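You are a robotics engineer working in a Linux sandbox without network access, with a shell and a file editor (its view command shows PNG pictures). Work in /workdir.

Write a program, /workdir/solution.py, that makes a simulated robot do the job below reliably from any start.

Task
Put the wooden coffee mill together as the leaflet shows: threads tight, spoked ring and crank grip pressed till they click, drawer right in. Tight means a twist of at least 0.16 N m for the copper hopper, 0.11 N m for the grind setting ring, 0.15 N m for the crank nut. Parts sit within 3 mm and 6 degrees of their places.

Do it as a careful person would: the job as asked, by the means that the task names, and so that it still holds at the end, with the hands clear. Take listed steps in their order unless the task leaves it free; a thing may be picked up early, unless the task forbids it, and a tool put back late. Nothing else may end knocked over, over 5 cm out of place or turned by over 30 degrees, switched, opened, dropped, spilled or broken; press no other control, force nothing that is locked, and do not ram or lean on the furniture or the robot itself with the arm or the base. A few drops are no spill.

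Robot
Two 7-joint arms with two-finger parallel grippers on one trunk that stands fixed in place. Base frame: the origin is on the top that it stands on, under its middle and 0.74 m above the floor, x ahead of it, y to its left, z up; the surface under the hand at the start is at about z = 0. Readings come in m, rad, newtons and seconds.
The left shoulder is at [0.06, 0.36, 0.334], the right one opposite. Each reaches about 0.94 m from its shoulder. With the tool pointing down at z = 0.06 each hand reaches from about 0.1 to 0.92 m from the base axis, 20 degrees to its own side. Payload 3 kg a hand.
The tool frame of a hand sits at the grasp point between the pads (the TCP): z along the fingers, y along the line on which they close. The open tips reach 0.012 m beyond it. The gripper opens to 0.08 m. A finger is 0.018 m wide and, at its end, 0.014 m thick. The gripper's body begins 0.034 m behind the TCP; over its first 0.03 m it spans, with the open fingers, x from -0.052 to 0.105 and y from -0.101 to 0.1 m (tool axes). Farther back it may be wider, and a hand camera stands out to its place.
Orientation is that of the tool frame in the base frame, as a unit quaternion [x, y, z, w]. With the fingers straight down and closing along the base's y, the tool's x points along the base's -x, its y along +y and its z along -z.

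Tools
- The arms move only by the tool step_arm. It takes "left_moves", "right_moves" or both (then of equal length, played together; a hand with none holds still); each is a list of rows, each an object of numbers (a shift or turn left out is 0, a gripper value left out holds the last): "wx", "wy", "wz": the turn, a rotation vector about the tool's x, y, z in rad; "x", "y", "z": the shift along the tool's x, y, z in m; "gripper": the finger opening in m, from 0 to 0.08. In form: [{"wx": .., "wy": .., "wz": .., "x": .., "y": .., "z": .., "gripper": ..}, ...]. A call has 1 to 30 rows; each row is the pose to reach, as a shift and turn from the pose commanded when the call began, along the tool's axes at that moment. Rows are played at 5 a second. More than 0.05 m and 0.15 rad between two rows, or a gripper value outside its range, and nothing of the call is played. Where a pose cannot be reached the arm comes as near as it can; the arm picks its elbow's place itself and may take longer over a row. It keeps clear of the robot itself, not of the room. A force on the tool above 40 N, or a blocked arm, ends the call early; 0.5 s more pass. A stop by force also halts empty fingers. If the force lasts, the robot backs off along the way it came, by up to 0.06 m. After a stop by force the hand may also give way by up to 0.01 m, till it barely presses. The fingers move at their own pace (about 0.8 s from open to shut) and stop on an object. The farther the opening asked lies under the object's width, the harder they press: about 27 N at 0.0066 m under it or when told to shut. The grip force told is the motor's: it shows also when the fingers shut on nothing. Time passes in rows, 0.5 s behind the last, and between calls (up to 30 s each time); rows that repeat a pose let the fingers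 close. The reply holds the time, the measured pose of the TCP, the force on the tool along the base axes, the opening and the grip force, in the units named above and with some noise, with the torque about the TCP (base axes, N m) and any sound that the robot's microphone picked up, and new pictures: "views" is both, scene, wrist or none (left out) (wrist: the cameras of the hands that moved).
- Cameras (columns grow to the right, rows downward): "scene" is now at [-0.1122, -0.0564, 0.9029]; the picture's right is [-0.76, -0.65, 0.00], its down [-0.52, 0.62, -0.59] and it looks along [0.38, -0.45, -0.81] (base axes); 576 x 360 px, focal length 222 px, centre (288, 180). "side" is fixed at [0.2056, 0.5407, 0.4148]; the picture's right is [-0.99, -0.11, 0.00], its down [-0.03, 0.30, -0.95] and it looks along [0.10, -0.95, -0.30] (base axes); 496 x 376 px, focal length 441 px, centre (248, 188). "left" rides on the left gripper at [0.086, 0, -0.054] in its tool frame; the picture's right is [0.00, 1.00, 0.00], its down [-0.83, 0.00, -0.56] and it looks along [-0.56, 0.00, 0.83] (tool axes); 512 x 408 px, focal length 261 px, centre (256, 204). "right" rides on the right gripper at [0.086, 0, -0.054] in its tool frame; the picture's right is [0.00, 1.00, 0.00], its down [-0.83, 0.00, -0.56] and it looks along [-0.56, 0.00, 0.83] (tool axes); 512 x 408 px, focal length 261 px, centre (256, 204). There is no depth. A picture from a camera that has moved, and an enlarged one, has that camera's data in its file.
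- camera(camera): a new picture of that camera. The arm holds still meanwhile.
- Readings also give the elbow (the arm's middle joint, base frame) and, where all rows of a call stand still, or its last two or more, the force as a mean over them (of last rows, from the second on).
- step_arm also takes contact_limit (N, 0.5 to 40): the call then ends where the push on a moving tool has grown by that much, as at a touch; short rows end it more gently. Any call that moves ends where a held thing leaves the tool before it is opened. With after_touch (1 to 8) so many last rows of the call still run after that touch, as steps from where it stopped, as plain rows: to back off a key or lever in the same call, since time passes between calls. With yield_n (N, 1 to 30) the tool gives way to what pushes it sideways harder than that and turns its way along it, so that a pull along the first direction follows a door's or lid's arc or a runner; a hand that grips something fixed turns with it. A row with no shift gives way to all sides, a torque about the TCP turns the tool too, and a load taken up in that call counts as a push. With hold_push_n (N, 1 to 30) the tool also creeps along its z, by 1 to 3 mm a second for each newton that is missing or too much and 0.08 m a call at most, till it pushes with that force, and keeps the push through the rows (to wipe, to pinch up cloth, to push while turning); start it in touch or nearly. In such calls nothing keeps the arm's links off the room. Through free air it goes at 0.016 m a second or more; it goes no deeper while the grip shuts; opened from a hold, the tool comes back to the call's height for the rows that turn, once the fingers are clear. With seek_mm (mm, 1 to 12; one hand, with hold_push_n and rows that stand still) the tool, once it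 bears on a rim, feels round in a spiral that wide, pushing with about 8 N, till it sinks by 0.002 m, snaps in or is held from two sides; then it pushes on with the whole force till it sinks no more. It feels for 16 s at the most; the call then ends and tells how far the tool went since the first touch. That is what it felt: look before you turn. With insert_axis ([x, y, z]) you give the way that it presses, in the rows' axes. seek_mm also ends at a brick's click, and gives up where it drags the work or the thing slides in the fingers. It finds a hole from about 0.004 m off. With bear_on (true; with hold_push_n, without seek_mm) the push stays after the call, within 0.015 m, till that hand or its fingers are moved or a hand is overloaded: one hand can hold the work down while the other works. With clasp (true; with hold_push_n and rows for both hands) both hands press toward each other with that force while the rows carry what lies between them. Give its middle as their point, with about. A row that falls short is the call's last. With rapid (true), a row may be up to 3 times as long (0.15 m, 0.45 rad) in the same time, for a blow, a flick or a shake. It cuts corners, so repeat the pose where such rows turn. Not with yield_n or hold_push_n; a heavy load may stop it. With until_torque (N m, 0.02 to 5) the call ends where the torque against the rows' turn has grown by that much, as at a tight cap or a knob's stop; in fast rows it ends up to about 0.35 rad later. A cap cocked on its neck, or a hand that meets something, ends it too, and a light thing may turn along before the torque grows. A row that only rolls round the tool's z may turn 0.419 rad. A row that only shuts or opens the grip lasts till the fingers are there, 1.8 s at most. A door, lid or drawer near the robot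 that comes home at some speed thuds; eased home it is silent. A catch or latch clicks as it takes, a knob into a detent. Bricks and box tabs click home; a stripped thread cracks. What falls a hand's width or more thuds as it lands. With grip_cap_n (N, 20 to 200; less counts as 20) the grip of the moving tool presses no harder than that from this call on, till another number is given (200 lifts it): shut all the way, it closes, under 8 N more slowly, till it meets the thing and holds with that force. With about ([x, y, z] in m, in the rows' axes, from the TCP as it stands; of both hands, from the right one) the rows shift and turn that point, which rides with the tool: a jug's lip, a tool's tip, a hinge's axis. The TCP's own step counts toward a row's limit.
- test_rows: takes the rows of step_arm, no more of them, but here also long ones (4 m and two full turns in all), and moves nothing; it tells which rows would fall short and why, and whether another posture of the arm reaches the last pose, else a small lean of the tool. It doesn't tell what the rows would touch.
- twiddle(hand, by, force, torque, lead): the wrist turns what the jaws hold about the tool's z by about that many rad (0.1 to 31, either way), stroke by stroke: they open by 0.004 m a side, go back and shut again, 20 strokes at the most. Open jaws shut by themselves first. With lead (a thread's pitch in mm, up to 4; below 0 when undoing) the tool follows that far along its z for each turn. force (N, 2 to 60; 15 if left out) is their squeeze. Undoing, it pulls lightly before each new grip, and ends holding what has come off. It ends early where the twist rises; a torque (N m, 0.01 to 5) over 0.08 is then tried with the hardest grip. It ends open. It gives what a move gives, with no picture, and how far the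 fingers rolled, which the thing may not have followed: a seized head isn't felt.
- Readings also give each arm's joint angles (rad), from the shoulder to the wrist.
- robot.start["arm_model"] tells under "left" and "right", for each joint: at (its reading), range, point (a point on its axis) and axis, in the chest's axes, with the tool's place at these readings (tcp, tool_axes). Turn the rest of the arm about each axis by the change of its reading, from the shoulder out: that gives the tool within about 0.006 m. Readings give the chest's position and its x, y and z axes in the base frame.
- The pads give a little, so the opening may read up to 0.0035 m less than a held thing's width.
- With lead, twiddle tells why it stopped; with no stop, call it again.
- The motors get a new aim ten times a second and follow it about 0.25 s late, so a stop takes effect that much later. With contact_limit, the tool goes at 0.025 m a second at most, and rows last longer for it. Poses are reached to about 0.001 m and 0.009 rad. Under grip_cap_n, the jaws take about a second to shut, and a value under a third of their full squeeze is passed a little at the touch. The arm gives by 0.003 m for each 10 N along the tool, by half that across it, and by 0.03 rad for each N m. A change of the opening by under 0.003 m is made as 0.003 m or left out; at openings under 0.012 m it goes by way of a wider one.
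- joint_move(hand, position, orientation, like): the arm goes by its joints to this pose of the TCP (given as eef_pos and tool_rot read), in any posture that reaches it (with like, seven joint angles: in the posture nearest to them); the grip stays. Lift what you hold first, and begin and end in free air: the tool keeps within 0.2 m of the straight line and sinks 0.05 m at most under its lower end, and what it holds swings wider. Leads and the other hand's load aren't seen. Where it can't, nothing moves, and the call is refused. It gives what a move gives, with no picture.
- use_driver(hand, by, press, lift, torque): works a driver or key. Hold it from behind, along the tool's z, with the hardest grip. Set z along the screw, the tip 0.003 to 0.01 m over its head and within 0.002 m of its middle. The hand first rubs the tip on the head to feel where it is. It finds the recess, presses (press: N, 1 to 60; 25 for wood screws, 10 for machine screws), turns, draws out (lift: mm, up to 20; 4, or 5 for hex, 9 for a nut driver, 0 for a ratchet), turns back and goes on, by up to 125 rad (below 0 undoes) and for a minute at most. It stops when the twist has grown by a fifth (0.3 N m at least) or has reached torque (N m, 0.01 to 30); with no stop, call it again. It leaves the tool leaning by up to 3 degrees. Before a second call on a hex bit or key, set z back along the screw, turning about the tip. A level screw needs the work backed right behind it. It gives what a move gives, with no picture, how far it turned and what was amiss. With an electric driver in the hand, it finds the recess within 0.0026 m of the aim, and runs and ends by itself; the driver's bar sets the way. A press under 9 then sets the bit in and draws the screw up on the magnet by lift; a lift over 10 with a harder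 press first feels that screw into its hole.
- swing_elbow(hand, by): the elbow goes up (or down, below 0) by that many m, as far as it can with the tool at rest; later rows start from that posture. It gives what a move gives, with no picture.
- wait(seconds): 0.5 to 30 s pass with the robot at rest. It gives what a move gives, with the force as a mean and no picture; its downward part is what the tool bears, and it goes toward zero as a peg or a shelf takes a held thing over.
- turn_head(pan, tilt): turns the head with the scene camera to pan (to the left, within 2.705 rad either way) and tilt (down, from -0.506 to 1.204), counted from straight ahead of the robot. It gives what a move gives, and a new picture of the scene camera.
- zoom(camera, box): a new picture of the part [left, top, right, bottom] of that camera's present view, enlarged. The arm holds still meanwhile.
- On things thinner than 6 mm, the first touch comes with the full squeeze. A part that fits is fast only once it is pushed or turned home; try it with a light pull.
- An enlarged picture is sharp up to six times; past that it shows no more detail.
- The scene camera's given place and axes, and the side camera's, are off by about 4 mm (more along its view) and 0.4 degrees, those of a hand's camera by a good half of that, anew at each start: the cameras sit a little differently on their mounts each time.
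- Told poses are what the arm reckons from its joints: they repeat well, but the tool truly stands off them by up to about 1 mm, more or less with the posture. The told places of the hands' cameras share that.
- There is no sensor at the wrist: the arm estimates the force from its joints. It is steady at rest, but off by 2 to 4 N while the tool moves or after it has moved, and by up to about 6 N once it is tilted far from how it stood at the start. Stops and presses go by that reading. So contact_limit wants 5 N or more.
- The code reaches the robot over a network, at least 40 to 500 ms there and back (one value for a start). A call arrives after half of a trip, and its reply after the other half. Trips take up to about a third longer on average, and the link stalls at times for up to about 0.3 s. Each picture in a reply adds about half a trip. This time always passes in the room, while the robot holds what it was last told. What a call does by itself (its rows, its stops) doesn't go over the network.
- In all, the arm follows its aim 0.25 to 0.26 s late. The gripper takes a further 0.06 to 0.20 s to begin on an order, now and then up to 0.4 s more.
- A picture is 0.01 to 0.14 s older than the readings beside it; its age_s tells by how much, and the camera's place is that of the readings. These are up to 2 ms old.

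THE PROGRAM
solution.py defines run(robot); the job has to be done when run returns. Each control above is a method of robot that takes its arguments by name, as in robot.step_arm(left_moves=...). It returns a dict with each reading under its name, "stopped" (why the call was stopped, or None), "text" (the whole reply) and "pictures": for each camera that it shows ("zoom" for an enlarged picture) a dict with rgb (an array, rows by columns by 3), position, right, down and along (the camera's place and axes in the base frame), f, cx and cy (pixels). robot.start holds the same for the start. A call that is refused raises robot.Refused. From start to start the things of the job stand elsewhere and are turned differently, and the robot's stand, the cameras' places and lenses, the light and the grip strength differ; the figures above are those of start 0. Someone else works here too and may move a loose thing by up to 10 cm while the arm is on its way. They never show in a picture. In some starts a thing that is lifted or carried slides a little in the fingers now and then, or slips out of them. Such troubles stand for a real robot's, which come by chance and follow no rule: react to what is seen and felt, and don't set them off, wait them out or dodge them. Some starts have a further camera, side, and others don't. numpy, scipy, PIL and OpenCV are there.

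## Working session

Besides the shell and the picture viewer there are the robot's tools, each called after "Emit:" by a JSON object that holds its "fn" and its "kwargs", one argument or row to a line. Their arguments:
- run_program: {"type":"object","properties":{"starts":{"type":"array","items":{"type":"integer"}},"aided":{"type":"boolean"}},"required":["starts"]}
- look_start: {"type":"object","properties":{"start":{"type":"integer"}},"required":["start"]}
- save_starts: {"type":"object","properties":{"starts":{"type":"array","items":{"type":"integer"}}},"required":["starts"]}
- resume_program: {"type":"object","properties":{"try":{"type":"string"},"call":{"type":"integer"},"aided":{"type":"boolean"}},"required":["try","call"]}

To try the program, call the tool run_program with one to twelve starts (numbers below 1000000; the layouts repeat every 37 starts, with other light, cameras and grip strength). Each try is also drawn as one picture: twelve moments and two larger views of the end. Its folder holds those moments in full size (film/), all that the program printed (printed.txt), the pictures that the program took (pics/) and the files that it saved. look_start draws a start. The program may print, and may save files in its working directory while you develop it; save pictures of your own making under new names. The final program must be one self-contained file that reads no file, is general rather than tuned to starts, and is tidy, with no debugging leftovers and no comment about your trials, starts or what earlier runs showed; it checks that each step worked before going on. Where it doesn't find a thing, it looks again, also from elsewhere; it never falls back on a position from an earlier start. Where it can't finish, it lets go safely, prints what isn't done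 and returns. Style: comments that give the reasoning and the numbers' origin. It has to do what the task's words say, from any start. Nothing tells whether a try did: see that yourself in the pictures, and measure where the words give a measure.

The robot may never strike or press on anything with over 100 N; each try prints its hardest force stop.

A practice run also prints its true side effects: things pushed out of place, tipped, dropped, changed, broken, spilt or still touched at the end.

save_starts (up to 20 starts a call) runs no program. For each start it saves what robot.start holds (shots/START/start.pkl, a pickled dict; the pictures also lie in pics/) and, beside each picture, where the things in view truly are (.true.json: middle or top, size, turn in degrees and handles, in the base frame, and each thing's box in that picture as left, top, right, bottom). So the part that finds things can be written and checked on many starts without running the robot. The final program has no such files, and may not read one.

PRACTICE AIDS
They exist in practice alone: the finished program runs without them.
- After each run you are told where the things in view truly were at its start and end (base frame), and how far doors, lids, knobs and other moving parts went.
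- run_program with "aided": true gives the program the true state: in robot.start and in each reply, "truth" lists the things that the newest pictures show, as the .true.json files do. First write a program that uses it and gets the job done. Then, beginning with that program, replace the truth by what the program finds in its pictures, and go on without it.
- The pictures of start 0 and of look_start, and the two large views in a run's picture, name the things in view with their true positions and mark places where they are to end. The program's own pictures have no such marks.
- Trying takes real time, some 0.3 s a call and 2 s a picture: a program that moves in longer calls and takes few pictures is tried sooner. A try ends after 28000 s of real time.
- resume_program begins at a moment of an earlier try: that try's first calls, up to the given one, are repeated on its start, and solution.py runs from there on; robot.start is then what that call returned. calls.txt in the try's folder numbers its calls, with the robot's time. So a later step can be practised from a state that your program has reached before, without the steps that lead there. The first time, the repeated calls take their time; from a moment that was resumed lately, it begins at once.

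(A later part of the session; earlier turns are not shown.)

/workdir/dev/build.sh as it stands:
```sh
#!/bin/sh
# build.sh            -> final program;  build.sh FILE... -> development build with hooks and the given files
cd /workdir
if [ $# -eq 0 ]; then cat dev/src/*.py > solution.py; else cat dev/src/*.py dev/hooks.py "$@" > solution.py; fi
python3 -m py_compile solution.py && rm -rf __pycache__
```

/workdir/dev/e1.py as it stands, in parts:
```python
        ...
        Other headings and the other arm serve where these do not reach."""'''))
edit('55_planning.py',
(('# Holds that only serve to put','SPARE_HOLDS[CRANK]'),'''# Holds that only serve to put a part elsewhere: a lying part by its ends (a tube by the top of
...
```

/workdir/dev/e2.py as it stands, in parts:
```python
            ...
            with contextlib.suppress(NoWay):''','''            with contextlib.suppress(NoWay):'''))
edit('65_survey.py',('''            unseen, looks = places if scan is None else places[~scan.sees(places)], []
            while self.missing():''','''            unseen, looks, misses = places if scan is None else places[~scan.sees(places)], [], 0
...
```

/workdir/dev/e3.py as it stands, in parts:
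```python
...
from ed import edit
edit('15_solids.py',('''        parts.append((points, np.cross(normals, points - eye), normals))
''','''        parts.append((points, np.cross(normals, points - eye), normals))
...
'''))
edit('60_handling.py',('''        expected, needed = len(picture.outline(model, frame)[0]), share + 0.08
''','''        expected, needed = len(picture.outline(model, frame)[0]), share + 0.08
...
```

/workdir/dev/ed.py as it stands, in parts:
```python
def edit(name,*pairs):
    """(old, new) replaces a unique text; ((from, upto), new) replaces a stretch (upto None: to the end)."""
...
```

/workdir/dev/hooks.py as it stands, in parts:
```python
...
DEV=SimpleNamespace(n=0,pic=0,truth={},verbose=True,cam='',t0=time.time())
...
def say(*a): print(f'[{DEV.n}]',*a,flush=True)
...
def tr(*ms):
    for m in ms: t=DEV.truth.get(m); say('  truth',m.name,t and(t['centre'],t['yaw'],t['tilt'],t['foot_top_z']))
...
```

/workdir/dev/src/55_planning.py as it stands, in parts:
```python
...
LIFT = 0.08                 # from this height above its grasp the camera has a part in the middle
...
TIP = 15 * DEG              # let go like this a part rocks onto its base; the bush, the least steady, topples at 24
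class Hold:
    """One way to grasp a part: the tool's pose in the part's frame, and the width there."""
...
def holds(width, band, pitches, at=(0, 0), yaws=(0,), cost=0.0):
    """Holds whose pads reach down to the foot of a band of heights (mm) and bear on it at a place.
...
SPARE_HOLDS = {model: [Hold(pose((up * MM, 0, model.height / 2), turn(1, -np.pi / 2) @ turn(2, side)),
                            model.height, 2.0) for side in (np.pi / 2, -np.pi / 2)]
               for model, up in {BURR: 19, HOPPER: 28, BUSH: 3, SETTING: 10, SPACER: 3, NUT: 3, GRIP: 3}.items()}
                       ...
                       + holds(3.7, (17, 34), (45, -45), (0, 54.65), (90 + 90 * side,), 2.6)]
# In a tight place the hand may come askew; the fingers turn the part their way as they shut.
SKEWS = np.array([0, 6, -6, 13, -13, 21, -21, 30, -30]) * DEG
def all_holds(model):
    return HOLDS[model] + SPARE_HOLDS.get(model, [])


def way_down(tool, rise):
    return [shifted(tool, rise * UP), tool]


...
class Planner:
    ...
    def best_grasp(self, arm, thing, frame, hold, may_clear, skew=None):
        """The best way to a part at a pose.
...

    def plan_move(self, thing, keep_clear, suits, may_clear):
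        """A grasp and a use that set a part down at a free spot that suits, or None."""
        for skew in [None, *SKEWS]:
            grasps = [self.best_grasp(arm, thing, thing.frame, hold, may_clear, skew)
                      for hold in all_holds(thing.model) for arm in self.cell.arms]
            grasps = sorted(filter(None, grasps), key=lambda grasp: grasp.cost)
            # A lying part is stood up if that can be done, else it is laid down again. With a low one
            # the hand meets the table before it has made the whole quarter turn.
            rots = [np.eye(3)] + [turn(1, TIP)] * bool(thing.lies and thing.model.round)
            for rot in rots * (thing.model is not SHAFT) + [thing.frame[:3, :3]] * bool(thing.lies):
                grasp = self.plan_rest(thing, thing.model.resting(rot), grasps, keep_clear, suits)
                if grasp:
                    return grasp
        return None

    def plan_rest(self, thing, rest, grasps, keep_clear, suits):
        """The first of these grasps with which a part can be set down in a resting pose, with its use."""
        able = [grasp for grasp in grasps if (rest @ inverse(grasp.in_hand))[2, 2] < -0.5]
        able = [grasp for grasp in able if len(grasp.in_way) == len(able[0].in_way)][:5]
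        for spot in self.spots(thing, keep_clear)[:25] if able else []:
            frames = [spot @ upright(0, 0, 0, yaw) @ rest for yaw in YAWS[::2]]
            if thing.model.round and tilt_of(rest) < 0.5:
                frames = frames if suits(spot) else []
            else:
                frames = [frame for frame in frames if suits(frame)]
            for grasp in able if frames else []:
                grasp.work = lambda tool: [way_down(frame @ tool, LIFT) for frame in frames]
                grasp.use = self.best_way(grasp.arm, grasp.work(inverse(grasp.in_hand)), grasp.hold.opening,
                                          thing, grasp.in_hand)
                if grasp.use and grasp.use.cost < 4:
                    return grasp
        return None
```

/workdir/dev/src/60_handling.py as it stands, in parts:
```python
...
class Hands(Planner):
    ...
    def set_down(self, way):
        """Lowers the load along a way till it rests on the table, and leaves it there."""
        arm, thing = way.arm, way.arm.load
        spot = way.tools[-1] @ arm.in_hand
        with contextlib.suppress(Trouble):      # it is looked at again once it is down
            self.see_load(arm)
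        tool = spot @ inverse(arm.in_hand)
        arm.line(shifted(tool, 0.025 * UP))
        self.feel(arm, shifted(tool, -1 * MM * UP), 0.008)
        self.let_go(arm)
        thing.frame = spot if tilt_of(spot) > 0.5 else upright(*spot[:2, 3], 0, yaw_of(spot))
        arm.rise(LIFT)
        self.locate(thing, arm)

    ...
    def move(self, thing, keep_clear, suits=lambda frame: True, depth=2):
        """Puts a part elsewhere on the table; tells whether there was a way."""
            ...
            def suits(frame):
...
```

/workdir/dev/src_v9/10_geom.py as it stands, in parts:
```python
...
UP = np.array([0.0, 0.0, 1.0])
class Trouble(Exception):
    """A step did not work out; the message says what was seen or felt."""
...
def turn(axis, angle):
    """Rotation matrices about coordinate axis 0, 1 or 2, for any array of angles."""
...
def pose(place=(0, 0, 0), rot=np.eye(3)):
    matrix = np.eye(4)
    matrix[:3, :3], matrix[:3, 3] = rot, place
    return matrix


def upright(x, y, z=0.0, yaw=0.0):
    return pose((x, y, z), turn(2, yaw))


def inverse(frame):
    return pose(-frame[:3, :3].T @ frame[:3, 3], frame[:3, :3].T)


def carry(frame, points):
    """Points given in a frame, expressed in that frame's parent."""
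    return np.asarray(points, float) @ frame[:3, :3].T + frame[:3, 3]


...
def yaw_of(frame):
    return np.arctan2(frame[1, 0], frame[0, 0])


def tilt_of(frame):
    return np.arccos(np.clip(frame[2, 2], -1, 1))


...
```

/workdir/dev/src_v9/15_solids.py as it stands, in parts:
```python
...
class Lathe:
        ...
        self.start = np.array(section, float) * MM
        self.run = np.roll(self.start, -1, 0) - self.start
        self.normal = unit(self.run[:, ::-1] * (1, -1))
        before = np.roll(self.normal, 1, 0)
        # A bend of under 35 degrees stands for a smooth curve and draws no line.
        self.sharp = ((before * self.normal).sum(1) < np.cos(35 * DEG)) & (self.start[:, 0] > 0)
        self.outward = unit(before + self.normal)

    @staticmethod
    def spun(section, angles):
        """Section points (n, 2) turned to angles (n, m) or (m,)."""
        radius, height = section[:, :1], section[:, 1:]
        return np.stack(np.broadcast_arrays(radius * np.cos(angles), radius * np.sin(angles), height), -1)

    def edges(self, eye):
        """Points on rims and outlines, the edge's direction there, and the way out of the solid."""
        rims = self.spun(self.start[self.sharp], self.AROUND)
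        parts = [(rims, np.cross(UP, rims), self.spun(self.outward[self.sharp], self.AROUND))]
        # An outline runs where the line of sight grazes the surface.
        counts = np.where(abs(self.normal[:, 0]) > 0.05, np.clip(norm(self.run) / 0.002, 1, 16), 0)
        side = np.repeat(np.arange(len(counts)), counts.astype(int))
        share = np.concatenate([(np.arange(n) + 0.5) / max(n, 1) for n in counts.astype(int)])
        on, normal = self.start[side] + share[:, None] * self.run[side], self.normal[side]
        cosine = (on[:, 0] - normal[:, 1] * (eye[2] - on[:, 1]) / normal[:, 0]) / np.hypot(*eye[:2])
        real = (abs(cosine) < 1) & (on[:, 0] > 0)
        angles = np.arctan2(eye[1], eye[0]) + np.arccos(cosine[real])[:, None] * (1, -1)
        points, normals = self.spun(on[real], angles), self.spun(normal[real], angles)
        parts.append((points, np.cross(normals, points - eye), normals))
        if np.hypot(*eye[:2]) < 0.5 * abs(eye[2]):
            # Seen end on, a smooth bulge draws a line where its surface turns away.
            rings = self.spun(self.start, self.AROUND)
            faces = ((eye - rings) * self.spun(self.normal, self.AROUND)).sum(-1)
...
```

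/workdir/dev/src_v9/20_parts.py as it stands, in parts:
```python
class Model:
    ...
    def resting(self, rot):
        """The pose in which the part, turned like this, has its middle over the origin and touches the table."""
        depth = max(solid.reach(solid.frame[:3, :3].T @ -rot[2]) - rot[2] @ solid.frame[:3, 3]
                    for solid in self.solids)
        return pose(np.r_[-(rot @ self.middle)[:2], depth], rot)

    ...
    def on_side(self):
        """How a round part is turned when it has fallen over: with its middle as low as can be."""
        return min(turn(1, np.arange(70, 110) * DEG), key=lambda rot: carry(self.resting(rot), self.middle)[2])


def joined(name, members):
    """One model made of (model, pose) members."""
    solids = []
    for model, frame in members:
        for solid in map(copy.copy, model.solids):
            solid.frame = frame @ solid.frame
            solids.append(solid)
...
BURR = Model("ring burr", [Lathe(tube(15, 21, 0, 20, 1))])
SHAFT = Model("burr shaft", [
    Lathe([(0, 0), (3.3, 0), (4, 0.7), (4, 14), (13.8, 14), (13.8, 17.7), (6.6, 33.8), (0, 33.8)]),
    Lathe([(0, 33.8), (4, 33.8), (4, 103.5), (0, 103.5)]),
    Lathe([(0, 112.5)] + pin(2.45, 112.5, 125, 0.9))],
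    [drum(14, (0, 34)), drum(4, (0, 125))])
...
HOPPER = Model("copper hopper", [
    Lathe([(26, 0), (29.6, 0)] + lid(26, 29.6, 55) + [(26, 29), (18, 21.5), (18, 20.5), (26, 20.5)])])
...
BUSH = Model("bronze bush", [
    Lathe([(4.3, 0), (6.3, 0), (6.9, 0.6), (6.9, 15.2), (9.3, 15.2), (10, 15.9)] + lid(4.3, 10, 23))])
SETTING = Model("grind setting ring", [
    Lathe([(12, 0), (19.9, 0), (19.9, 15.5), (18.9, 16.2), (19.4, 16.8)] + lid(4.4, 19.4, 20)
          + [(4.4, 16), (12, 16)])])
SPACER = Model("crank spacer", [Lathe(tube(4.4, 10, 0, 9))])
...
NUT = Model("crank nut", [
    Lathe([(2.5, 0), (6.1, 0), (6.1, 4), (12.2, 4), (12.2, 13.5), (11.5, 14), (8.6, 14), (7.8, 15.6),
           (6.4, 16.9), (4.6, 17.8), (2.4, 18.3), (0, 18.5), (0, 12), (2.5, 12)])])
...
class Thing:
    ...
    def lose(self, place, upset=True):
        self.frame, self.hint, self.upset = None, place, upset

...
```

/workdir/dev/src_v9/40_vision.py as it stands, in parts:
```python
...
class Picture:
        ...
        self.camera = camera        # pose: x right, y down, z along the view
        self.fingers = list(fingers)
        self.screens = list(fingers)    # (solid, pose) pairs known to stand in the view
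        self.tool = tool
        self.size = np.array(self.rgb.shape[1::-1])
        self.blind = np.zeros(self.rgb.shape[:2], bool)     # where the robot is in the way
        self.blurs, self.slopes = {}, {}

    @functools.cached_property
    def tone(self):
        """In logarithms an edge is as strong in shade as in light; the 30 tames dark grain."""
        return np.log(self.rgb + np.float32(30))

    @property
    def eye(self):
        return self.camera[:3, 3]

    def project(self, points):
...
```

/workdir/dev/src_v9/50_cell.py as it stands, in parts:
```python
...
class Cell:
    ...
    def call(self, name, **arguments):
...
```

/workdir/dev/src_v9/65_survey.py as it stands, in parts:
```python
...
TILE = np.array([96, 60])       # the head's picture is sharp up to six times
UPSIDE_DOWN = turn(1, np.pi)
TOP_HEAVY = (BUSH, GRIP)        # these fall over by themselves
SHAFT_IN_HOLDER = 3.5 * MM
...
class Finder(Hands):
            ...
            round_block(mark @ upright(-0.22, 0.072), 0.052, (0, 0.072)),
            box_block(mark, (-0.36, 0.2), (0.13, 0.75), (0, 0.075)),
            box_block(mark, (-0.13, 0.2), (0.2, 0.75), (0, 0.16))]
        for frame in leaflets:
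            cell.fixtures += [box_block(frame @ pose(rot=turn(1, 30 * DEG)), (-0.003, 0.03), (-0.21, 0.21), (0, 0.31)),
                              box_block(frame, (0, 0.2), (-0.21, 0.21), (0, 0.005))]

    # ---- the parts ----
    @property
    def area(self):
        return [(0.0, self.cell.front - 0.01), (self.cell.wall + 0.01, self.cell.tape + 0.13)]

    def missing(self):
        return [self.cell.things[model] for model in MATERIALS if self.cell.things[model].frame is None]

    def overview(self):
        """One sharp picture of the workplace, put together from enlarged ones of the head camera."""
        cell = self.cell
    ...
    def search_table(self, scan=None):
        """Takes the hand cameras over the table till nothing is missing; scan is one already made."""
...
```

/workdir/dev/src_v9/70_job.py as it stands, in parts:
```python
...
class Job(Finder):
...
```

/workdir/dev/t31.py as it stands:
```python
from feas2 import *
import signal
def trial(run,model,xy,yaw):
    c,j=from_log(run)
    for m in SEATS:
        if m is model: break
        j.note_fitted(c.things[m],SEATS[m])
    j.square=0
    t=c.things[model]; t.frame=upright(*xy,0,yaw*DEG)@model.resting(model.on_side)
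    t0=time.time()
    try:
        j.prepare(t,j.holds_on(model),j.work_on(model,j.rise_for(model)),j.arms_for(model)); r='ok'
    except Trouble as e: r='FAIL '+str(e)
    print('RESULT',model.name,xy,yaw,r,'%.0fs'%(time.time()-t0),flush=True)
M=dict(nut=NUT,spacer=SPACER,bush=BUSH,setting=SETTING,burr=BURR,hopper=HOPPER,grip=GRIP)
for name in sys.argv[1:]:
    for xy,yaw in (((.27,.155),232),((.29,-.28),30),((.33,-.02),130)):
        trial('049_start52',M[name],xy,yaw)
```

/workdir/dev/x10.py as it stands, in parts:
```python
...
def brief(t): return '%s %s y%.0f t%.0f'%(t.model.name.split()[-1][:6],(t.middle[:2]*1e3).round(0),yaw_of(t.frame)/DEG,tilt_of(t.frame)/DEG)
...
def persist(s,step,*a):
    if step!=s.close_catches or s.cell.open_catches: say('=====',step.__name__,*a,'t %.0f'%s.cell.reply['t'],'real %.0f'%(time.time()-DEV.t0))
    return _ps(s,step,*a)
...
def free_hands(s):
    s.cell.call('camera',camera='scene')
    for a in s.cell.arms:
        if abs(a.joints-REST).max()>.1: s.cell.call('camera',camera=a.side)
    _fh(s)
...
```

```bash
cd /workdir; python3 - <<'E'
import sys; sys.path.insert(0,'dev'); from ed import edit
edit('15_solids.py',
('''    @property
    def on_side(self):''','''    @functools.cached_property
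    def on_side(self):'''),
('''key=lambda rot: carry(self.resting(rot), self.middle)[2])
''','''key=lambda rot: carry(self.resting(rot), self.middle)[2])

    def settled(self, frame):
        """The pose that a part comes to when it is let go on the table, if it is round perhaps a little tipped."""
        if not self.round:
            return frame
        rest = self.resting(self.on_side if tilt_of(frame) > 0.5 else np.eye(3))
        return upright(*carry(frame, self.middle)[:2], 0, np.arctan2(frame[1, 2], frame[0, 2])) @ rest
'''))
edit('65_survey.py',('''UPSIDE_DOWN = turn(1, np.pi)
''',''))
edit('55_planning.py',
('''# In a tight place the hand may come askew''','''# A part that has landed upside down is taken by a hold that is upside down, too.
UPSIDE_DOWN = turn(1, np.pi)
for part, size in {HOPPER: (59.2, (32, 54)), BUSH: (13.8, (11, 23)), SETTING: (39.8, (9, 20)),
                   NUT: (24.4, (4.5, 14))}.items():
    SPARE_HOLDS[part] += [Hold(pose(part.height * UP, UPSIDE_DOWN) @ hold.tool, hold.width, 2.0)
                          for hold in holds(*size, (35, -35, 45, -45, 55, -55))]
# In a tight place the hand may come askew'''),
(('''            # A lying part is stood up if that can be done, else it is laid''','''                grasp = self.plan_rest('''),
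'''            for rot in self.rests(thing):
'''),
('''    def plan_move(self, thing, keep_clear, suits, may_clear):''','''    @staticmethod
    def rests(thing):
        """How a part may be turned when it is set down, the best first.

        A lying part is stood up if that can be done, one that is upside down is laid on its side.
        With a low part the hand meets the table before it has made the whole quarter turn."""
        model = thing.model
        if not thing.lies:
            return [np.eye(3)]
        if not model.round:
            return [np.eye(3), thing.frame[:3, :3]]
        if thing.frame[2, 2] < -0.5:
            return [model.on_side, turn(1, TIP) @ model.on_side]
        return [np.eye(3), turn(1, TIP)] * (model is not SHAFT) + [model.on_side]

    def plan_move(self, thing, keep_clear, suits, may_clear):'''),
(('''        able = [grasp for grasp in grasps if (rest @ inverse''','''        able = [grasp for grasp in able if len'''),
'''        for grasp in grasps:
            # A round part is tipped about the line on which the fingers close, the way that suits the hand.
            spin = yaw_of(grasp.hold.tool @ grasp.in_hand)
            spins = [upright(0, 0, 0, spin + side) for side in (0, np.pi)] if thing.model.round else [np.eye(4)]
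            grasp.spin = min(spins, key=lambda spun: (rest @ spun @ inverse(grasp.in_hand))[2, 2])
        able = [grasp for grasp in grasps if (rest @ grasp.spin @ inverse(grasp.in_hand))[2, 2] < -0.5]
'''),
('''                frames = [frame for frame in frames if suits(frame)]
''','''                frames = [frame for frame in frames if suits(thing.model.settled(frame))]
'''),
('''way_down(frame @ tool, LIFT) for frame in frames]''','''way_down(frame @ grasp.spin @ tool, LIFT) for frame in frames]'''))
edit('60_handling.py',
('''        thing.frame = spot if tilt_of(spot) > 0.5 else upright(*spot[:2, 3], 0, yaw_of(spot))
''','''        thing.frame = thing.model.settled(spot)
'''))
E
sed -n '/def rests/,$p' dev/src/55_planning.py
cat >> dev/t31.py <<'E'
E
python3 - <<'E'
import re
s=open('/workdir/dev/t31.py').read()
s=s.replace("def trial(run,model,xy,yaw):","def trial(run,model,xy,yaw,flip=0):").replace("model.resting(model.on_side)","model.resting(UPSIDE_DOWN if flip else model.on_side)").replace("trial('049_start52',M[name],xy,yaw)","trial('049_start52',M[name.strip('^')],xy,yaw,'^' in name)")
open('/workdir/dev/t31.py','w').write(s)
E
(timeout 400 python3 dev/t31.py nut nut^ bush^ > dev/a.log 2>&1 &) ; timeout 400 python3 dev/t31.py setting^ hopper^ grip > dev/b.log 2>&1; sleep 15; cut -c1-190 dev/a.log dev/b.log
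```

```text
[0] plan crank nut None uses [('r', 1.2)] 0.1s
[0]   move crank nut right cost 4.8+0.8 w24 pitch 68 skew 0 in way [] [0.28 0.16] -> [ 0.32 -0.02] 4.8s
[14] plan crank nut right cost 1.8+0.6 w24 pitch 0 skew 0 in way [] uses [('r', 0.6)] 0.2s
RESULT crank nut (0.27, 0.155) 232 ok 5s
[14] plan crank nut None uses [('r', 1.2)] 0.1s
[14]   move crank nut left cost 6.0+1.1 w24 pitch 68 skew 0 in way [] [ 0.28 -0.28] -> [ 0.32 -0.02] 1.0s
[28] plan crank nut right cost 2.5+1.2 w24 pitch 0 skew 0 in way [] uses [('r', 1.2)] 0.2s
RESULT crank nut (0.29, -0.28) 30 ok 8s
[28] plan crank nut None uses [('r', 1.2)] 0.1s
[28]   move crank nut right cost 2.8+1.1 w24 pitch -45 skew 0 in way [] [ 0.34 -0.03] -> [ 0.32 -0.02] 4.8s
[40] plan crank nut right cost 2.1+0.7 w24 pitch 0 skew 0 in way [] uses [('r', 0.7)] 0.2s
RESULT crank nut (0.33, -0.02) 130 ok 5s
[40] plan crank nut None uses [('r', 1.2)] 0.1s
[40]   move crank nut None [0.27 0.15] -> None 0.3s
RESULT crank nut (0.27, 0.155) 232 FAIL no hand can take the crank nut to its place 0s
[40] plan crank nut None uses [('r', 1.2)] 0.1s
[40]   move crank nut None [ 0.29 -0.28] -> None 0.3s
RESULT crank nut (0.29, -0.28) 30 FAIL no hand can take the crank nut to its place 0s
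[40] plan crank nut None uses [('r', 1.2)] 0.1s
[40]   move crank nut None [ 0.33 -0.02] -> None 0.3s
RESULT crank nut (0.33, -0.02) 130 FAIL no hand can take the crank nut to its place 0s
[40] plan bronze bush None uses [('l', 1.5), ('r', 0.8), ('r', 1.4)] 2.8s
[40]   move bronze bush None [0.27 0.15] -> None 0.3s
RESULT bronze bush (0.27, 0.155) 232 FAIL no hand can take the bronze bush to its place 3s
[40] plan bronze bush None uses [('l', 1.5), ('r', 0.8), ('r', 1.4)] 2.8s
[40]   move bronze bush None [ 0.29 -0.28] -> None 0.3s
RESULT bronze bush (0.29, -0.28) 30 FAIL no hand can take the bronze bush to its place 3s
[40] plan bronze bush None uses [('l', 1.5), ('r', 0.8), ('r', 1.4)] 2.7s
[40]   move bronze bush None [ 0.33 -0.02] -> None 0.3s
RESULT bronze bush (0.33, -0.02) 130 FAIL no hand can take the bronze bush to its place 3s
[0] plan grind setting ring None uses [('l', 1.6), ('r', 2.3)] 0.2s
[0]   move grind setting ring None [0.27 0.15] -> None 0.3s
RESULT grind setting ring (0.27, 0.155) 232 FAIL no hand can take the grind setting ring to its place 0s
[0] plan grind setting ring None uses [('l', 1.6), ('r', 2.3)] 0.2s
[0]   move grind setting ring None [ 0.29 -0.28] -> None 0.3s
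RESULT grind setting ring (0.29, -0.28) 30 FAIL no hand can take the grind setting ring to its place 0s
[0] plan grind setting ring None uses [('l', 1.6), ('r', 2.3)] 0.2s
[0]   move grind setting ring None [ 0.33 -0.02] -> None 0.3s
RESULT grind setting ring (0.33, -0.02) 130 FAIL no hand can take the grind setting ring to its place 0s
[0] plan copper hopper None uses [('r', 1.0), ('l', 1.5), ('r', 1.5)] 5.8s
[0]   move copper hopper None [0.27 0.15] -> None 0.2s
RESULT copper hopper (0.27, 0.155) 232 FAIL no hand can take the copper hopper to its place 6s
[0] plan copper hopper None uses [('r', 1.0), ('l', 1.5), ('r', 1.5)] 5.6s
[0]   move copper hopper None [ 0.29 -0.28] -> None 0.2s
RESULT copper hopper (0.29, -0.28) 30 FAIL no hand can take the copper hopper to its place 6s
[0] plan copper hopper None uses [('r', 1.0), ('l', 1.5), ('r', 1.5)] 6.0s
[0]   move copper hopper None [ 0.33 -0.02] -> None 0.2s
RESULT copper hopper (0.33, -0.02) 130 FAIL no hand can take the copper hopper to its place 6s
[0] plan crank grip None uses [('r', 0.6), ('l', 0.7)] 0.2s
[0]   move crank grip left cost 2.2+1.3 w29 pitch -35 skew 0 in way [] [0.28 0.17] -> [ 0.3  -0.01] 0.9s
[14] plan crank grip right cost 1.5+0.6 w29 pitch 0 skew 0 in way [] uses [('r', 0.6)] 0.3s
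RESULT crank grip (0.27, 0.155) 232 ok 4s
[14] plan crank grip None uses [('r', 0.6), ('l', 0.7)] 0.2s
[14]   move crank grip left cost 5.1+1.1 w29 pitch 68 skew 0 in way [] [ 0.27 -0.29] -> [ 0.3  -0.01] 1.2s
[28] plan crank grip right cost 1.3+0.6 w29 pitch 0 skew 0 in way [] uses [('r', 0.6)] 0.2s
RESULT crank grip (0.29, -0.28) 30 ok 6s
[28] plan crank grip None uses [('r', 0.6), ('l', 0.7)] 0.3s
[28]   move crank grip right cost 2.2+1.1 w29 pitch -35 skew 0 in way [] [ 0.34 -0.03] -> [ 0.3  -0.01] 1.6s
[40] plan crank grip left cost 1.4+0.7 w29 pitch 0 skew 0 in way [] uses [('l', 0.7), ('r', 1.3)] 0.5s
RESULT crank grip (0.33, -0.02) 130 ok 3sTraceback (most recent call last):
  File "<stdin>", line 2, in <module>
  File "/workdir/dev/ed.py", line 8, in edit
    assert s.count(old)==1,(name,old,s.count(old)); s=s.replace(old,new)
           ^^^^^^^^^^^^^^^
AssertionError: ('15_solids.py', '    @property\n    def on_side(self):', 0)
```

```bash
cd /workdir; cat dev/ed.py; grep -n -B2 -A4 "def on_side" dev/src/*.py | cut -c1-170; wc -l dev/src/15_solids.py dev/src/20_parts.py; grep -n "^class \|^def " dev/src/15_solids.py dev/src/20_parts.py
```

```text
def edit(name,*pairs):
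    """(old, new) replaces a unique text; ((from, upto), new) replaces a stretch (upto None: to the end)."""
    p='/workdir/dev/src/'+name; s=open(p).read()
    for old,new in pairs:
        if isinstance(old,tuple):
            a=s.index(old[0]); b=s.index(old[1],a) if old[1] else len(s); s=s[:a]+new+s[b:]
        else:
            assert s.count(old)==1,(name,old,s.count(old)); s=s.replace(old,new)
    open(p,'w').write(s)
dev/src/20_parts.py-26-
dev/src/20_parts.py-27-    @property
dev/src/20_parts.py:28:    def on_side(self):
dev/src/20_parts.py-29-        """How a round part is turned when it has fallen over: with its middle as low as can be."""
dev/src/20_parts.py-30-        return min(turn(1, np.arange(70, 110) * DEG), key=lambda rot: carry(self.resting(rot), self.middle)[2])
dev/src/20_parts.py-31-
dev/src/20_parts.py-32-
  131 dev/src/15_solids.py
  160 dev/src/20_parts.py
  291 total
dev/src/15_solids.py:6:class Lathe:
dev/src/15_solids.py:73:class Brick:
dev/src/15_solids.py:106:class Wire:
dev/src/15_solids.py:125:def hidden(eye, points, solids):
dev/src/20_parts.py:3:class Model:
dev/src/20_parts.py:33:def joined(name, members):
dev/src/20_parts.py:43:def box(x, y, z):
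dev/src/20_parts.py:47:def drum(radius, z, x=0):
dev/src/20_parts.py:51:def tube(inner, outer, low, high, chamfer=0.7):
dev/src/20_parts.py:57:def lid(inner, outer, high, chamfer=0.7):
dev/src/20_parts.py:62:def pin(radius, low, high, chamfer=0.7):
dev/src/20_parts.py:135:class Thing:
```

```bash
cd /workdir; python3 - <<'E'
import sys; sys.path.insert(0,'dev'); from ed import edit
edit('20_parts.py',
('''    @property
    def on_side(self):''','''    @functools.cached_property
    def on_side(self):'''),
('''key=lambda rot: carry(self.resting(rot), self.middle)[2])
''','''key=lambda rot: carry(self.resting(rot), self.middle)[2])

    def settled(self, frame):
        """The pose that a part comes to once it is let go on the table; a round one may be tipped till then."""
        if not self.round:
            return frame
        rest = self.resting(self.on_side if tilt_of(frame) > 0.5 else np.eye(3))
        return upright(*carry(frame, self.middle)[:2], 0, np.arctan2(frame[1, 2], frame[0, 2])) @ rest
'''))
edit('65_survey.py',('''UPSIDE_DOWN = turn(1, np.pi)
''',''))
edit('55_planning.py',
('''# In a tight place the hand may come askew''','''# A part that has landed upside down is taken by a hold that is upside down, too.
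UPSIDE_DOWN = turn(1, np.pi)
for part, size in {HOPPER: (59.2, (32, 54)), BUSH: (13.8, (11, 23)), SETTING: (39.8, (9, 20)),
                   NUT: (24.4, (4.5, 14))}.items():
    SPARE_HOLDS[part] += [Hold(pose(part.height * UP, UPSIDE_DOWN) @ hold.tool, hold.width, 2.0)
                          for hold in holds(*size, (35, -35, 45, -45, 55, -55))]
# In a tight place the hand may come askew'''),
(('''            # A lying part is stood up if that can be done, else it is laid''','''                grasp = self.plan_rest('''),
'''            for rot in self.rests(thing):
'''),
('''    def plan_move(self, thing, keep_clear, suits, may_clear):''','''    @staticmethod
    def rests(thing):
        """How a part may be turned when it is set down, the best first.

        A lying part is stood up if that can be done, one that is upside down is laid on its side.
        With a low part the hand meets the table before it has made the whole quarter turn."""
        model = thing.model
        if not thing.lies:
            return [np.eye(3)]
        if not model.round:
            return [np.eye(3), thing.frame[:3, :3]]
        if thing.frame[2, 2] < -0.5:
            return [model.on_side, turn(1, TIP) @ model.on_side]
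        return [np.eye(3), turn(1, TIP)] * (model is not SHAFT) + [model.on_side]

    def plan_move(self, thing, keep_clear, suits, may_clear):'''),
(('''        able = [grasp for grasp in grasps if (rest @ inverse''','''        able = [grasp for grasp in able if len'''),
'''        for grasp in grasps:
            # A round part is tipped about the line on which the fingers close, the way that suits the hand.
            spin = yaw_of(grasp.hold.tool @ grasp.in_hand)
            spins = [upright(0, 0, 0, spin + side) for side in (0, np.pi)] if thing.model.round else [np.eye(4)]
            grasp.spin = min(spins, key=lambda spun: (rest @ spun @ inverse(grasp.in_hand))[2, 2])
        able = [grasp for grasp in grasps if (rest @ grasp.spin @ inverse(grasp.in_hand))[2, 2] < -0.5]
'''),
('''                frames = [frame for frame in frames if suits(frame)]
''','''                frames = [frame for frame in frames if suits(thing.model.settled(frame))]
'''),
('''way_down(frame @ tool, LIFT) for frame in frames]''','''way_down(frame @ grasp.spin @ tool, LIFT) for frame in frames]'''))
edit('60_handling.py',
('''        thing.frame = spot if tilt_of(spot) > 0.5 else upright(*spot[:2, 3], 0, yaw_of(spot))
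''','''        thing.frame = thing.model.settled(spot)
'''))
E
(timeout 400 python3 dev/t31.py nut nut^ bush^ > dev/a.log 2>&1 &) ; timeout 400 python3 dev/t31.py setting^ hopper^ grip > dev/b.log 2>&1; sleep 15; cut -c1-190 dev/a.log dev/b.log
```

```text
[0] plan crank nut None uses [('r', 1.2)] 0.2s
[0]   move crank nut right cost 4.8+0.8 w24 pitch 68 skew 0 in way [] [0.28 0.16] -> [ 0.32 -0.02] 9.9s
[14] plan crank nut right cost 1.8+0.6 w24 pitch 0 skew 0 in way [] uses [('r', 0.6)] 0.2s
RESULT crank nut (0.27, 0.155) 232 ok 11s
[14] plan crank nut None uses [('r', 1.2)] 0.1s
[14]   move crank nut left cost 6.0+1.1 w24 pitch 68 skew 0 in way [] [ 0.28 -0.28] -> [ 0.32 -0.02] 1.3s
[28] plan crank nut right cost 2.5+1.2 w24 pitch 0 skew 0 in way [] uses [('r', 1.2)] 0.2s
RESULT crank nut (0.29, -0.28) 30 ok 10s
[28] plan crank nut None uses [('r', 1.2)] 0.1s
[28]   move crank nut right cost 2.8+1.1 w24 pitch -45 skew 0 in way [] [ 0.34 -0.03] -> [ 0.32 -0.02] 5.6s
[40] plan crank nut right cost 2.1+0.7 w24 pitch 0 skew 0 in way [] uses [('r', 0.7)] 0.3s
RESULT crank nut (0.33, -0.02) 130 ok 6s
[40] plan crank nut None uses [('r', 1.2)] 0.1s
[40]   move crank nut left cost 3.1+1.4 w24 pitch -55 skew 0 in way [] [0.27 0.15] -> [ 0.28 -0.  ] 11.5s
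[53] plan crank nut None uses [('r', 1.2)] 0.1s
[53]   move crank nut right cost 2.7+1.1 w24 pitch -45 skew 0 in way [] [ 0.28 -0.  ] -> [ 0.32 -0.02] 5.8s
[69] plan crank nut right cost 2.1+0.7 w24 pitch 0 skew 0 in way [] uses [('r', 0.7)] 0.3s
RESULT crank nut (0.27, 0.155) 232 ok 18s
[69] plan crank nut None uses [('r', 1.2)] 0.1s
[69]   move crank nut right cost 2.6+1.2 w24 pitch -45 skew 0 in way [] [ 0.29 -0.28] -> [0.29 0.01] 12.0s
[83] plan crank nut None uses [('r', 0.7)] 0.1s
[83]   move crank nut left cost 2.8+1.1 w24 pitch -45 skew 0 in way [] [0.29 0.01] -> [ 0.32 -0.02] 5.4s
[102] plan crank nut right cost 2.5+1.2 w24 pitch 0 skew 0 in way [] uses [('r', 1.2)] 0.2s
RESULT crank nut (0.29, -0.28) 30 ok 19s
[102] plan crank nut None uses [('r', 1.2)] 0.1s
[102]   move crank nut right cost 3.1+1.0 w24 pitch -55 skew 0 in way [] [ 0.33 -0.02] -> [0.29 0.  ] 10.3s
[115] plan crank nut None uses [('r', 0.5)] 0.1s
[115]   move crank nut left cost 3.7+1.1 w24 pitch -45 skew 0 in way [] [0.29 0.  ] -> [ 0.32 -0.02] 5.0s
[130] plan crank nut right cost 2.5+1.2 w24 pitch 0 skew 0 in way [] uses [('r', 1.2)] 0.2s
RESULT crank nut (0.33, -0.02) 130 ok 16s
[130] plan bronze bush None uses [('l', 1.5), ('r', 0.8), ('r', 1.4)] 2.5s
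[130]   move bronze bush left cost 2.9+3.8 w14 pitch -55 skew 0 in way [] [0.27 0.15] -> [0.15 0.06] 14.3s
[144] plan bronze bush left cost 4.2+1.5 w20 pitch -35 skew 0 in way [] uses [('r', 0.8), ('r', 1.4), ('r', 1.3)] 1.8s
RESULT bronze bush (0.27, 0.155) 232 ok 23s
[144] plan bronze bush None uses [('l', 1.5), ('r', 0.8), ('r', 1.4)] 2.9s
[144]   move bronze bush right cost 2.6+2.3 w14 pitch -55 skew 0 in way [] [ 0.29 -0.28] -> [0.15 0.06] 16.0s
[157] plan bronze bush left cost 3.8+1.3 w20 pitch -35 skew 0 in way [] uses [('l', 1.5), ('r', 1.4), ('l', 1.4)] 1.6s
RESULT bronze bush (0.29, -0.28) 30 ok 27s
[157] plan bronze bush None uses [('l', 1.5), ('r', 0.8), ('r', 1.4)] 2.7s
[0] plan grind setting ring None uses [('l', 1.6), ('r', 2.3)] 0.5s
[0]   move grind setting ring right cost 4.1+2.1 w40 pitch 35 skew 0 in way [] [0.27 0.15] -> [0.36 0.05] 3.4s
[15] plan grind setting ring None uses [('l', 1.6), ('r', 2.3)] 1.2s
[15]   move grind setting ring right cost 5.9+0.9 w40 pitch 68 skew 0 in way [] [0.35 0.05] -> [0.34 0.05] 9.7s
[31] plan grind setting ring left cost 2.4+1.6 w40 pitch 0 skew 0 in way [] uses [('l', 1.6), ('r', 2.3)] 0.4s
RESULT grind setting ring (0.27, 0.155) 232 ok 17s
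[31] plan grind setting ring None uses [('l', 1.6), ('r', 2.3)] 0.2s
[31]   move grind setting ring right cost 2.6+1.0 w40 pitch -55 skew 0 in way [] [ 0.29 -0.28] -> [0.36 0.05] 3.3s
[45] plan grind setting ring None uses [('l', 1.6), ('r', 2.2)] 0.5s
[45]   move grind setting ring right cost 6.3+1.6 w40 pitch 68 skew 0 in way [] [0.35 0.05] -> [0.34 0.05] 5.5s
[61] plan grind setting ring left cost 2.4+1.6 w40 pitch 0 skew 0 in way [] uses [('l', 1.6), ('r', 2.3)] 0.4s
RESULT grind setting ring (0.29, -0.28) 30 ok 11s
[61] plan grind setting ring None uses [('l', 1.6), ('r', 2.3)] 0.2s
[61]   move grind setting ring right cost 2.9+1.0 w40 pitch -55 skew 0 in way [] [ 0.33 -0.02] -> [0.36 0.05] 1.6s
[74] plan grind setting ring None uses [('l', 1.6), ('r', 2.2)] 0.5s
[74]   move grind setting ring right cost 6.3+1.6 w40 pitch 68 skew 0 in way [] [0.35 0.05] -> [0.34 0.05] 5.2s
[90] plan grind setting ring left cost 2.4+1.6 w40 pitch 0 skew 0 in way [] uses [('l', 1.6), ('r', 2.3)] 0.4s
RESULT grind setting ring (0.33, -0.02) 130 ok 9s
[90] plan copper hopper None uses [('r', 1.0), ('l', 1.5), ('r', 1.5)] 7.4s
[90]   move copper hopper left cost 3.1+2.0 w59 pitch -55 skew 0 in way [] [0.27 0.15] -> [ 0.25 -0.22] 7.9s
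[103] plan copper hopper right cost 6.8+1.1 w59 pitch 55 skew 0 in way [] uses [('r', 1.0), ('l', 1.5), ('r', 1.5)] 7.5s
RESULT copper hopper (0.27, 0.155) 232 ok 23s
[103] plan copper hopper None uses [('r', 1.0), ('l', 1.5), ('r', 1.5)] 5.7s
[103]   move copper hopper right cost 2.4+2.7 w59 pitch -55 skew 0 in way [] [ 0.29 -0.28] -> [ 0.29 -0.27] 8.1s
[116] plan copper hopper left cost 8.6+2.2 w59 pitch 55 skew 0 in way ['bronze bush'] uses [('r', 1.2), ('l', 1.5), ('r', 1.2)] 6.0s
[116]   move bronze bush left cost 1.0+0.7 w20 pitch 0 skew 0 in way [] [ 0.21 -0.11] -> [ 0.32 -0.02] 3.3s
[131] plan copper hopper left cost 5.9+2.3 w59 pitch 55 skew 0 in way [] uses [('r', 1.0), ('l', 1.5), ('r', 1.5)] 7.0s
RESULT copper hopper (0.29, -0.28) 30 ok 31s
[131] plan copper hopper None uses [('r', 1.0), ('l', 1.5), ('r', 1.5)] 6.9s
[131]   move copper hopper left cost 3.1+2.0 w59 pitch -55 skew 0 in way [] [ 0.33 -0.02] -> [ 0.25 -0.22] 9.6s
[144] plan copper hopper right cost 6.8+1.1 w59 pitch 55 skew 0 in way [] uses [('r', 1.0), ('l', 1.5), ('r', 1.5)] 8.1s
RESULT copper hopper (0.33, -0.02) 130 ok 25s
[144] plan crank grip None uses [('r', 0.6), ('l', 0.7)] 0.2s
[144]   move crank grip left cost 2.2+1.3 w29 pitch -35 skew 0 in way [] [0.28 0.17] -> [ 0.3  -0.01] 0.9s
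[158] plan crank grip right cost 2.0+0.6 w29 pitch 0 skew 0 in way [] uses [('r', 0.6)] 0.2s
RESULT crank grip (0.27, 0.155) 232 ok 4s
[158] plan crank grip None uses [('r', 0.6), ('l', 0.7)] 0.2s
[158]   move crank grip left cost 5.1+1.1 w29 pitch 68 skew 0 in way [] [ 0.27 -0.29] -> [ 0.3  -0.01] 1.3s
[172] plan crank grip right cost 1.3+0.6 w29 pitch 0 skew 0 in way [] uses [('r', 0.6)] 0.2s
RESULT crank grip (0.29, -0.28) 30 ok 6s
[172] plan crank grip None uses [('r', 0.6), ('l', 0.7)] 0.2s
[172]   move crank grip right cost 2.2+1.1 w29 pitch -35 skew 0 in way [] [ 0.34 -0.03] -> [ 0.3  -0.01] 1.0s
[184] plan crank grip right cost 1.9+1.3 w29 pitch 0 skew 0 in way [] uses [('r', 1.3)] 0.2s
RESULT crank grip (0.33, -0.02) 130 ok 2s
```

```bash
cd /workdir; cat > dev/x19.py <<'E'
def upset_part(j,t,flip):
    keep=Planner.rests
    def mv(rots):
        Planner.rests=staticmethod(lambda th: rots if th is t else keep(th))
        try:
            def suits(f): return not flip or rots[0][2,2]<-.5 or any(j.best_grasp(a,t,f,h,False) for a in j.cell.arms for h in all_holds(t.model) if h.lean>2)
            say('moved',j.move(t,[],suits))
        except Trouble as e: say('(staging)',e)
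        finally: Planner.rests=staticmethod(keep)
    if not t.lies: mv([t.model.on_side,turn(1,-TIP)@t.model.on_side])
    if flip:
        j.free_hands(); j.search_table()
        mv([UPSIDE_DOWN,turn(1,-TIP)@UPSIDE_DOWN])
    j.free_hands(); j.cell.call('camera',camera='scene'); tr(t.model)
    if t.frame is not None: t.lose(t.middle)
def run(robot):
    DEV.verbose=False; c=Cell(robot); j=Job(c)
    try:
        j.persist(j.survey)
        plan=[(NUT,0),(SPACER,0),(SETTING,1),(BURR,0)] if c.tape>0.14 else [(NUT,0),(NUT,1),(BUSH,1),(SETTING,0)]
        for m,flip in plan:
            t=c.things[m]; say('#####',m.name,flip)
            try:
                upset_part(j,t,flip); j.search_table(); say('found',brief(t))
                def stand(t):
                    for _ in range(3):
                        if not t.lies: return
                        def suits(f): return tilt_of(f)<.5 or any(j.best_grasp(a,t,f,h,False) for a in c.arms for h in all_holds(m) if h.rights)
                        if not j.move(t,[],suits): raise Trouble('no move')
                        c.call('camera',camera='scene'); tr(m)
                j.persist(stand,t); say('##### result',brief(t))
            except Trouble as e: say('##### FAILED',e); j.free_hands()
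    except Exception: traceback.print_exc(file=__import__('sys').stdout,limit=-3)
    print('\n'*2400)
E
sh dev/build.sh dev/x10.py dev/x19.py
```

```text
(no output)
```

Emit:
{"fn": "run_program", "kwargs": {
  "starts": [52,43],
  "aided": true
}}

```text
start 52: the program ran to its end; ended at 608 s after 331 calls; force stops 0; side effects: none; picture: runs/050_start52/film.png
truly, at the start (base frame, m): wooden coffee mill middle [0.429, -0.128, 0.04], turned -84.0 degrees; grounds drawer middle [0.287, -0.425, 0.022], turned 135.0 degrees; ring burr middle [0.231, -0.202, 0.01], turned 156.0 degrees; burr shaft middle [0.43, -0.262, 0.066], turned -87.0 degrees; bronze bush middle [0.216, -0.113, 0.012], turned -55.0 degrees; crank spacer middle [0.369, -0.291, 0.004], turned 111.0 degrees; mill crank middle [0.239, 0.008, 0.012], turned 27.0 degrees; copper hopper middle [0.303, -0.101, 0.028], turned 63.0 degrees; spoked bearing ring middle [0.46, 0.097, 0.01], turned 29.0 degrees; grind setting ring middle [0.355, 0.051, 0.01], turned 9.0 degrees; crank nut middle [0.243, 0.079, 0.009], turned -120.0 degrees; crank grip middle [0.212, 0.132, 0.014], turned -30.0 degrees; leaflet middle [0.624, -0.12, 0.133], turned -90.0 degrees; shaft holder middle [0.432, -0.297, 0.014], turned -87.0 degrees; mesh filter middle [0.44, 0.25, 0.032], turned -90.0 degrees; teal dripper middle [0.31, 0.239, 0.033], turned -90.0 degrees
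truly, at the end (base frame, m): wooden coffee mill middle [0.429, -0.128, 0.04], turned -84.0 degrees; grounds drawer middle [0.287, -0.425, 0.022], turned 135.0 degrees; ring burr middle [0.257, -0.185, 0.01], turned 146.0 degrees; burr shaft middle [0.43, -0.262, 0.066], turned -87.0 degrees; bronze bush middle [0.216, -0.113, 0.012], turned -55.0 degrees; crank spacer middle [0.48, -0.415, 0.004], turned 9.0 degrees; mill crank middle [0.239, 0.008, 0.012], turned 27.0 degrees; copper hopper middle [0.303, -0.101, 0.028], turned 63.0 degrees; spoked bearing ring middle [0.46, 0.097, 0.01], turned 29.0 degrees; grind setting ring middle [0.347, 0.051, 0.01], turned -106.0 degrees; crank nut middle [0.137, -0.057, 0.009], turned -78.0 degrees; crank grip middle [0.212, 0.132, 0.014], turned -30.0 degrees; shaft holder middle [0.432, -0.297, 0.014], turned -87.0 degrees; leaflet middle [0.624, -0.12, 0.133], turned -90.0 degrees
185.] y0 t0
[324] ===== stand ring burr t 606 real 505
[324] ##### result burr [ 255. -185.] y0 t0

start 43: the program ran to its end; ended at 504 s after 288 calls; force stops 0; side effects: none; picture: runs/050_start43/film.png
truly, at the start (base frame, m): wooden coffee mill middle [0.41, -0.17, 0.04], turned -90.0 degrees; grounds drawer middle [0.264, -0.414, 0.022], turned 150.0 degrees; ring burr middle [0.284, -0.167, 0.01], turned -28.0 degrees; burr shaft middle [0.425, -0.319, 0.066], turned -100.0 degrees; bronze bush middle [0.513, -0.425, 0.012], turned 180.0 degrees; mill crank middle [0.192, -0.038, 0.012], turned -31.0 degrees; copper hopper middle [0.111, -0.157, 0.028], turned 36.0 degrees; spoked bearing ring middle [0.482, 0.089, 0.01], turned 178.0 degrees; grind setting ring middle [0.431, -0.06, 0.01],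 turned -28.0 degrees; crank nut middle [0.41, 0.048, 0.009], turned -1.0 degrees; crank grip middle [0.244, 0.038, 0.014], turned -104.0 degrees; leaflet middle [0.622, -0.179, 0.133], turned -90.0 degrees; shaft holder middle [0.418, -0.353, 0.014], turned -100.0 degrees; mesh filter middle [0.44, 0.2, 0.032], turned -90.0 degrees
truly, at the end (base frame, m): wooden coffee mill middle [0.41, -0.17, 0.04], turned -90.0 degrees; grounds drawer middle [0.264, -0.414, 0.022], turned 150.0 degrees; ring burr middle [0.284, -0.167, 0.01], turned -28.0 degrees; burr shaft middle [0.425, -0.319, 0.066], turned -100.0 degrees; bronze bush middle [0.513, -0.425, 0.012], turned 180.0 degrees; mill crank middle [0.192, -0.038, 0.012], turned -31.0 degrees; copper hopper middle [0.111, -0.157, 0.028], turned 36.0 degrees; spoked bearing ring middle [0.482, 0.089, 0.01], turned 178.0 degrees; grind setting ring middle [0.255, 0.015, 0.01], turned 173.0 degrees; crank nut middle [0.332, -0.043, 0.009], turned -139.0 degrees; crank grip middle [0.12, 0.059, 0.019], turned -53.0 degrees; teal dripper middle [0.31, 0.189, 0.033], turned -90.0 degrees; mesh filter middle [0.44, 0.2, 0.032], turned -90.0 degrees; brass bridge middle [0.242, 0.365, 0.018], turned -90.0 degrees; bridge rest middle [0.242, 0.365, 0.007], turned -90.0 degrees; iron stand base middle [0.36, 0.365, 0.019], turned -90.0 degrees
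ing ring ([0.255, 0.015, 0.01], 173.0, 0, [0.0, 0.02])
[284] ##### result ring [255.  13.] y127 t0
```

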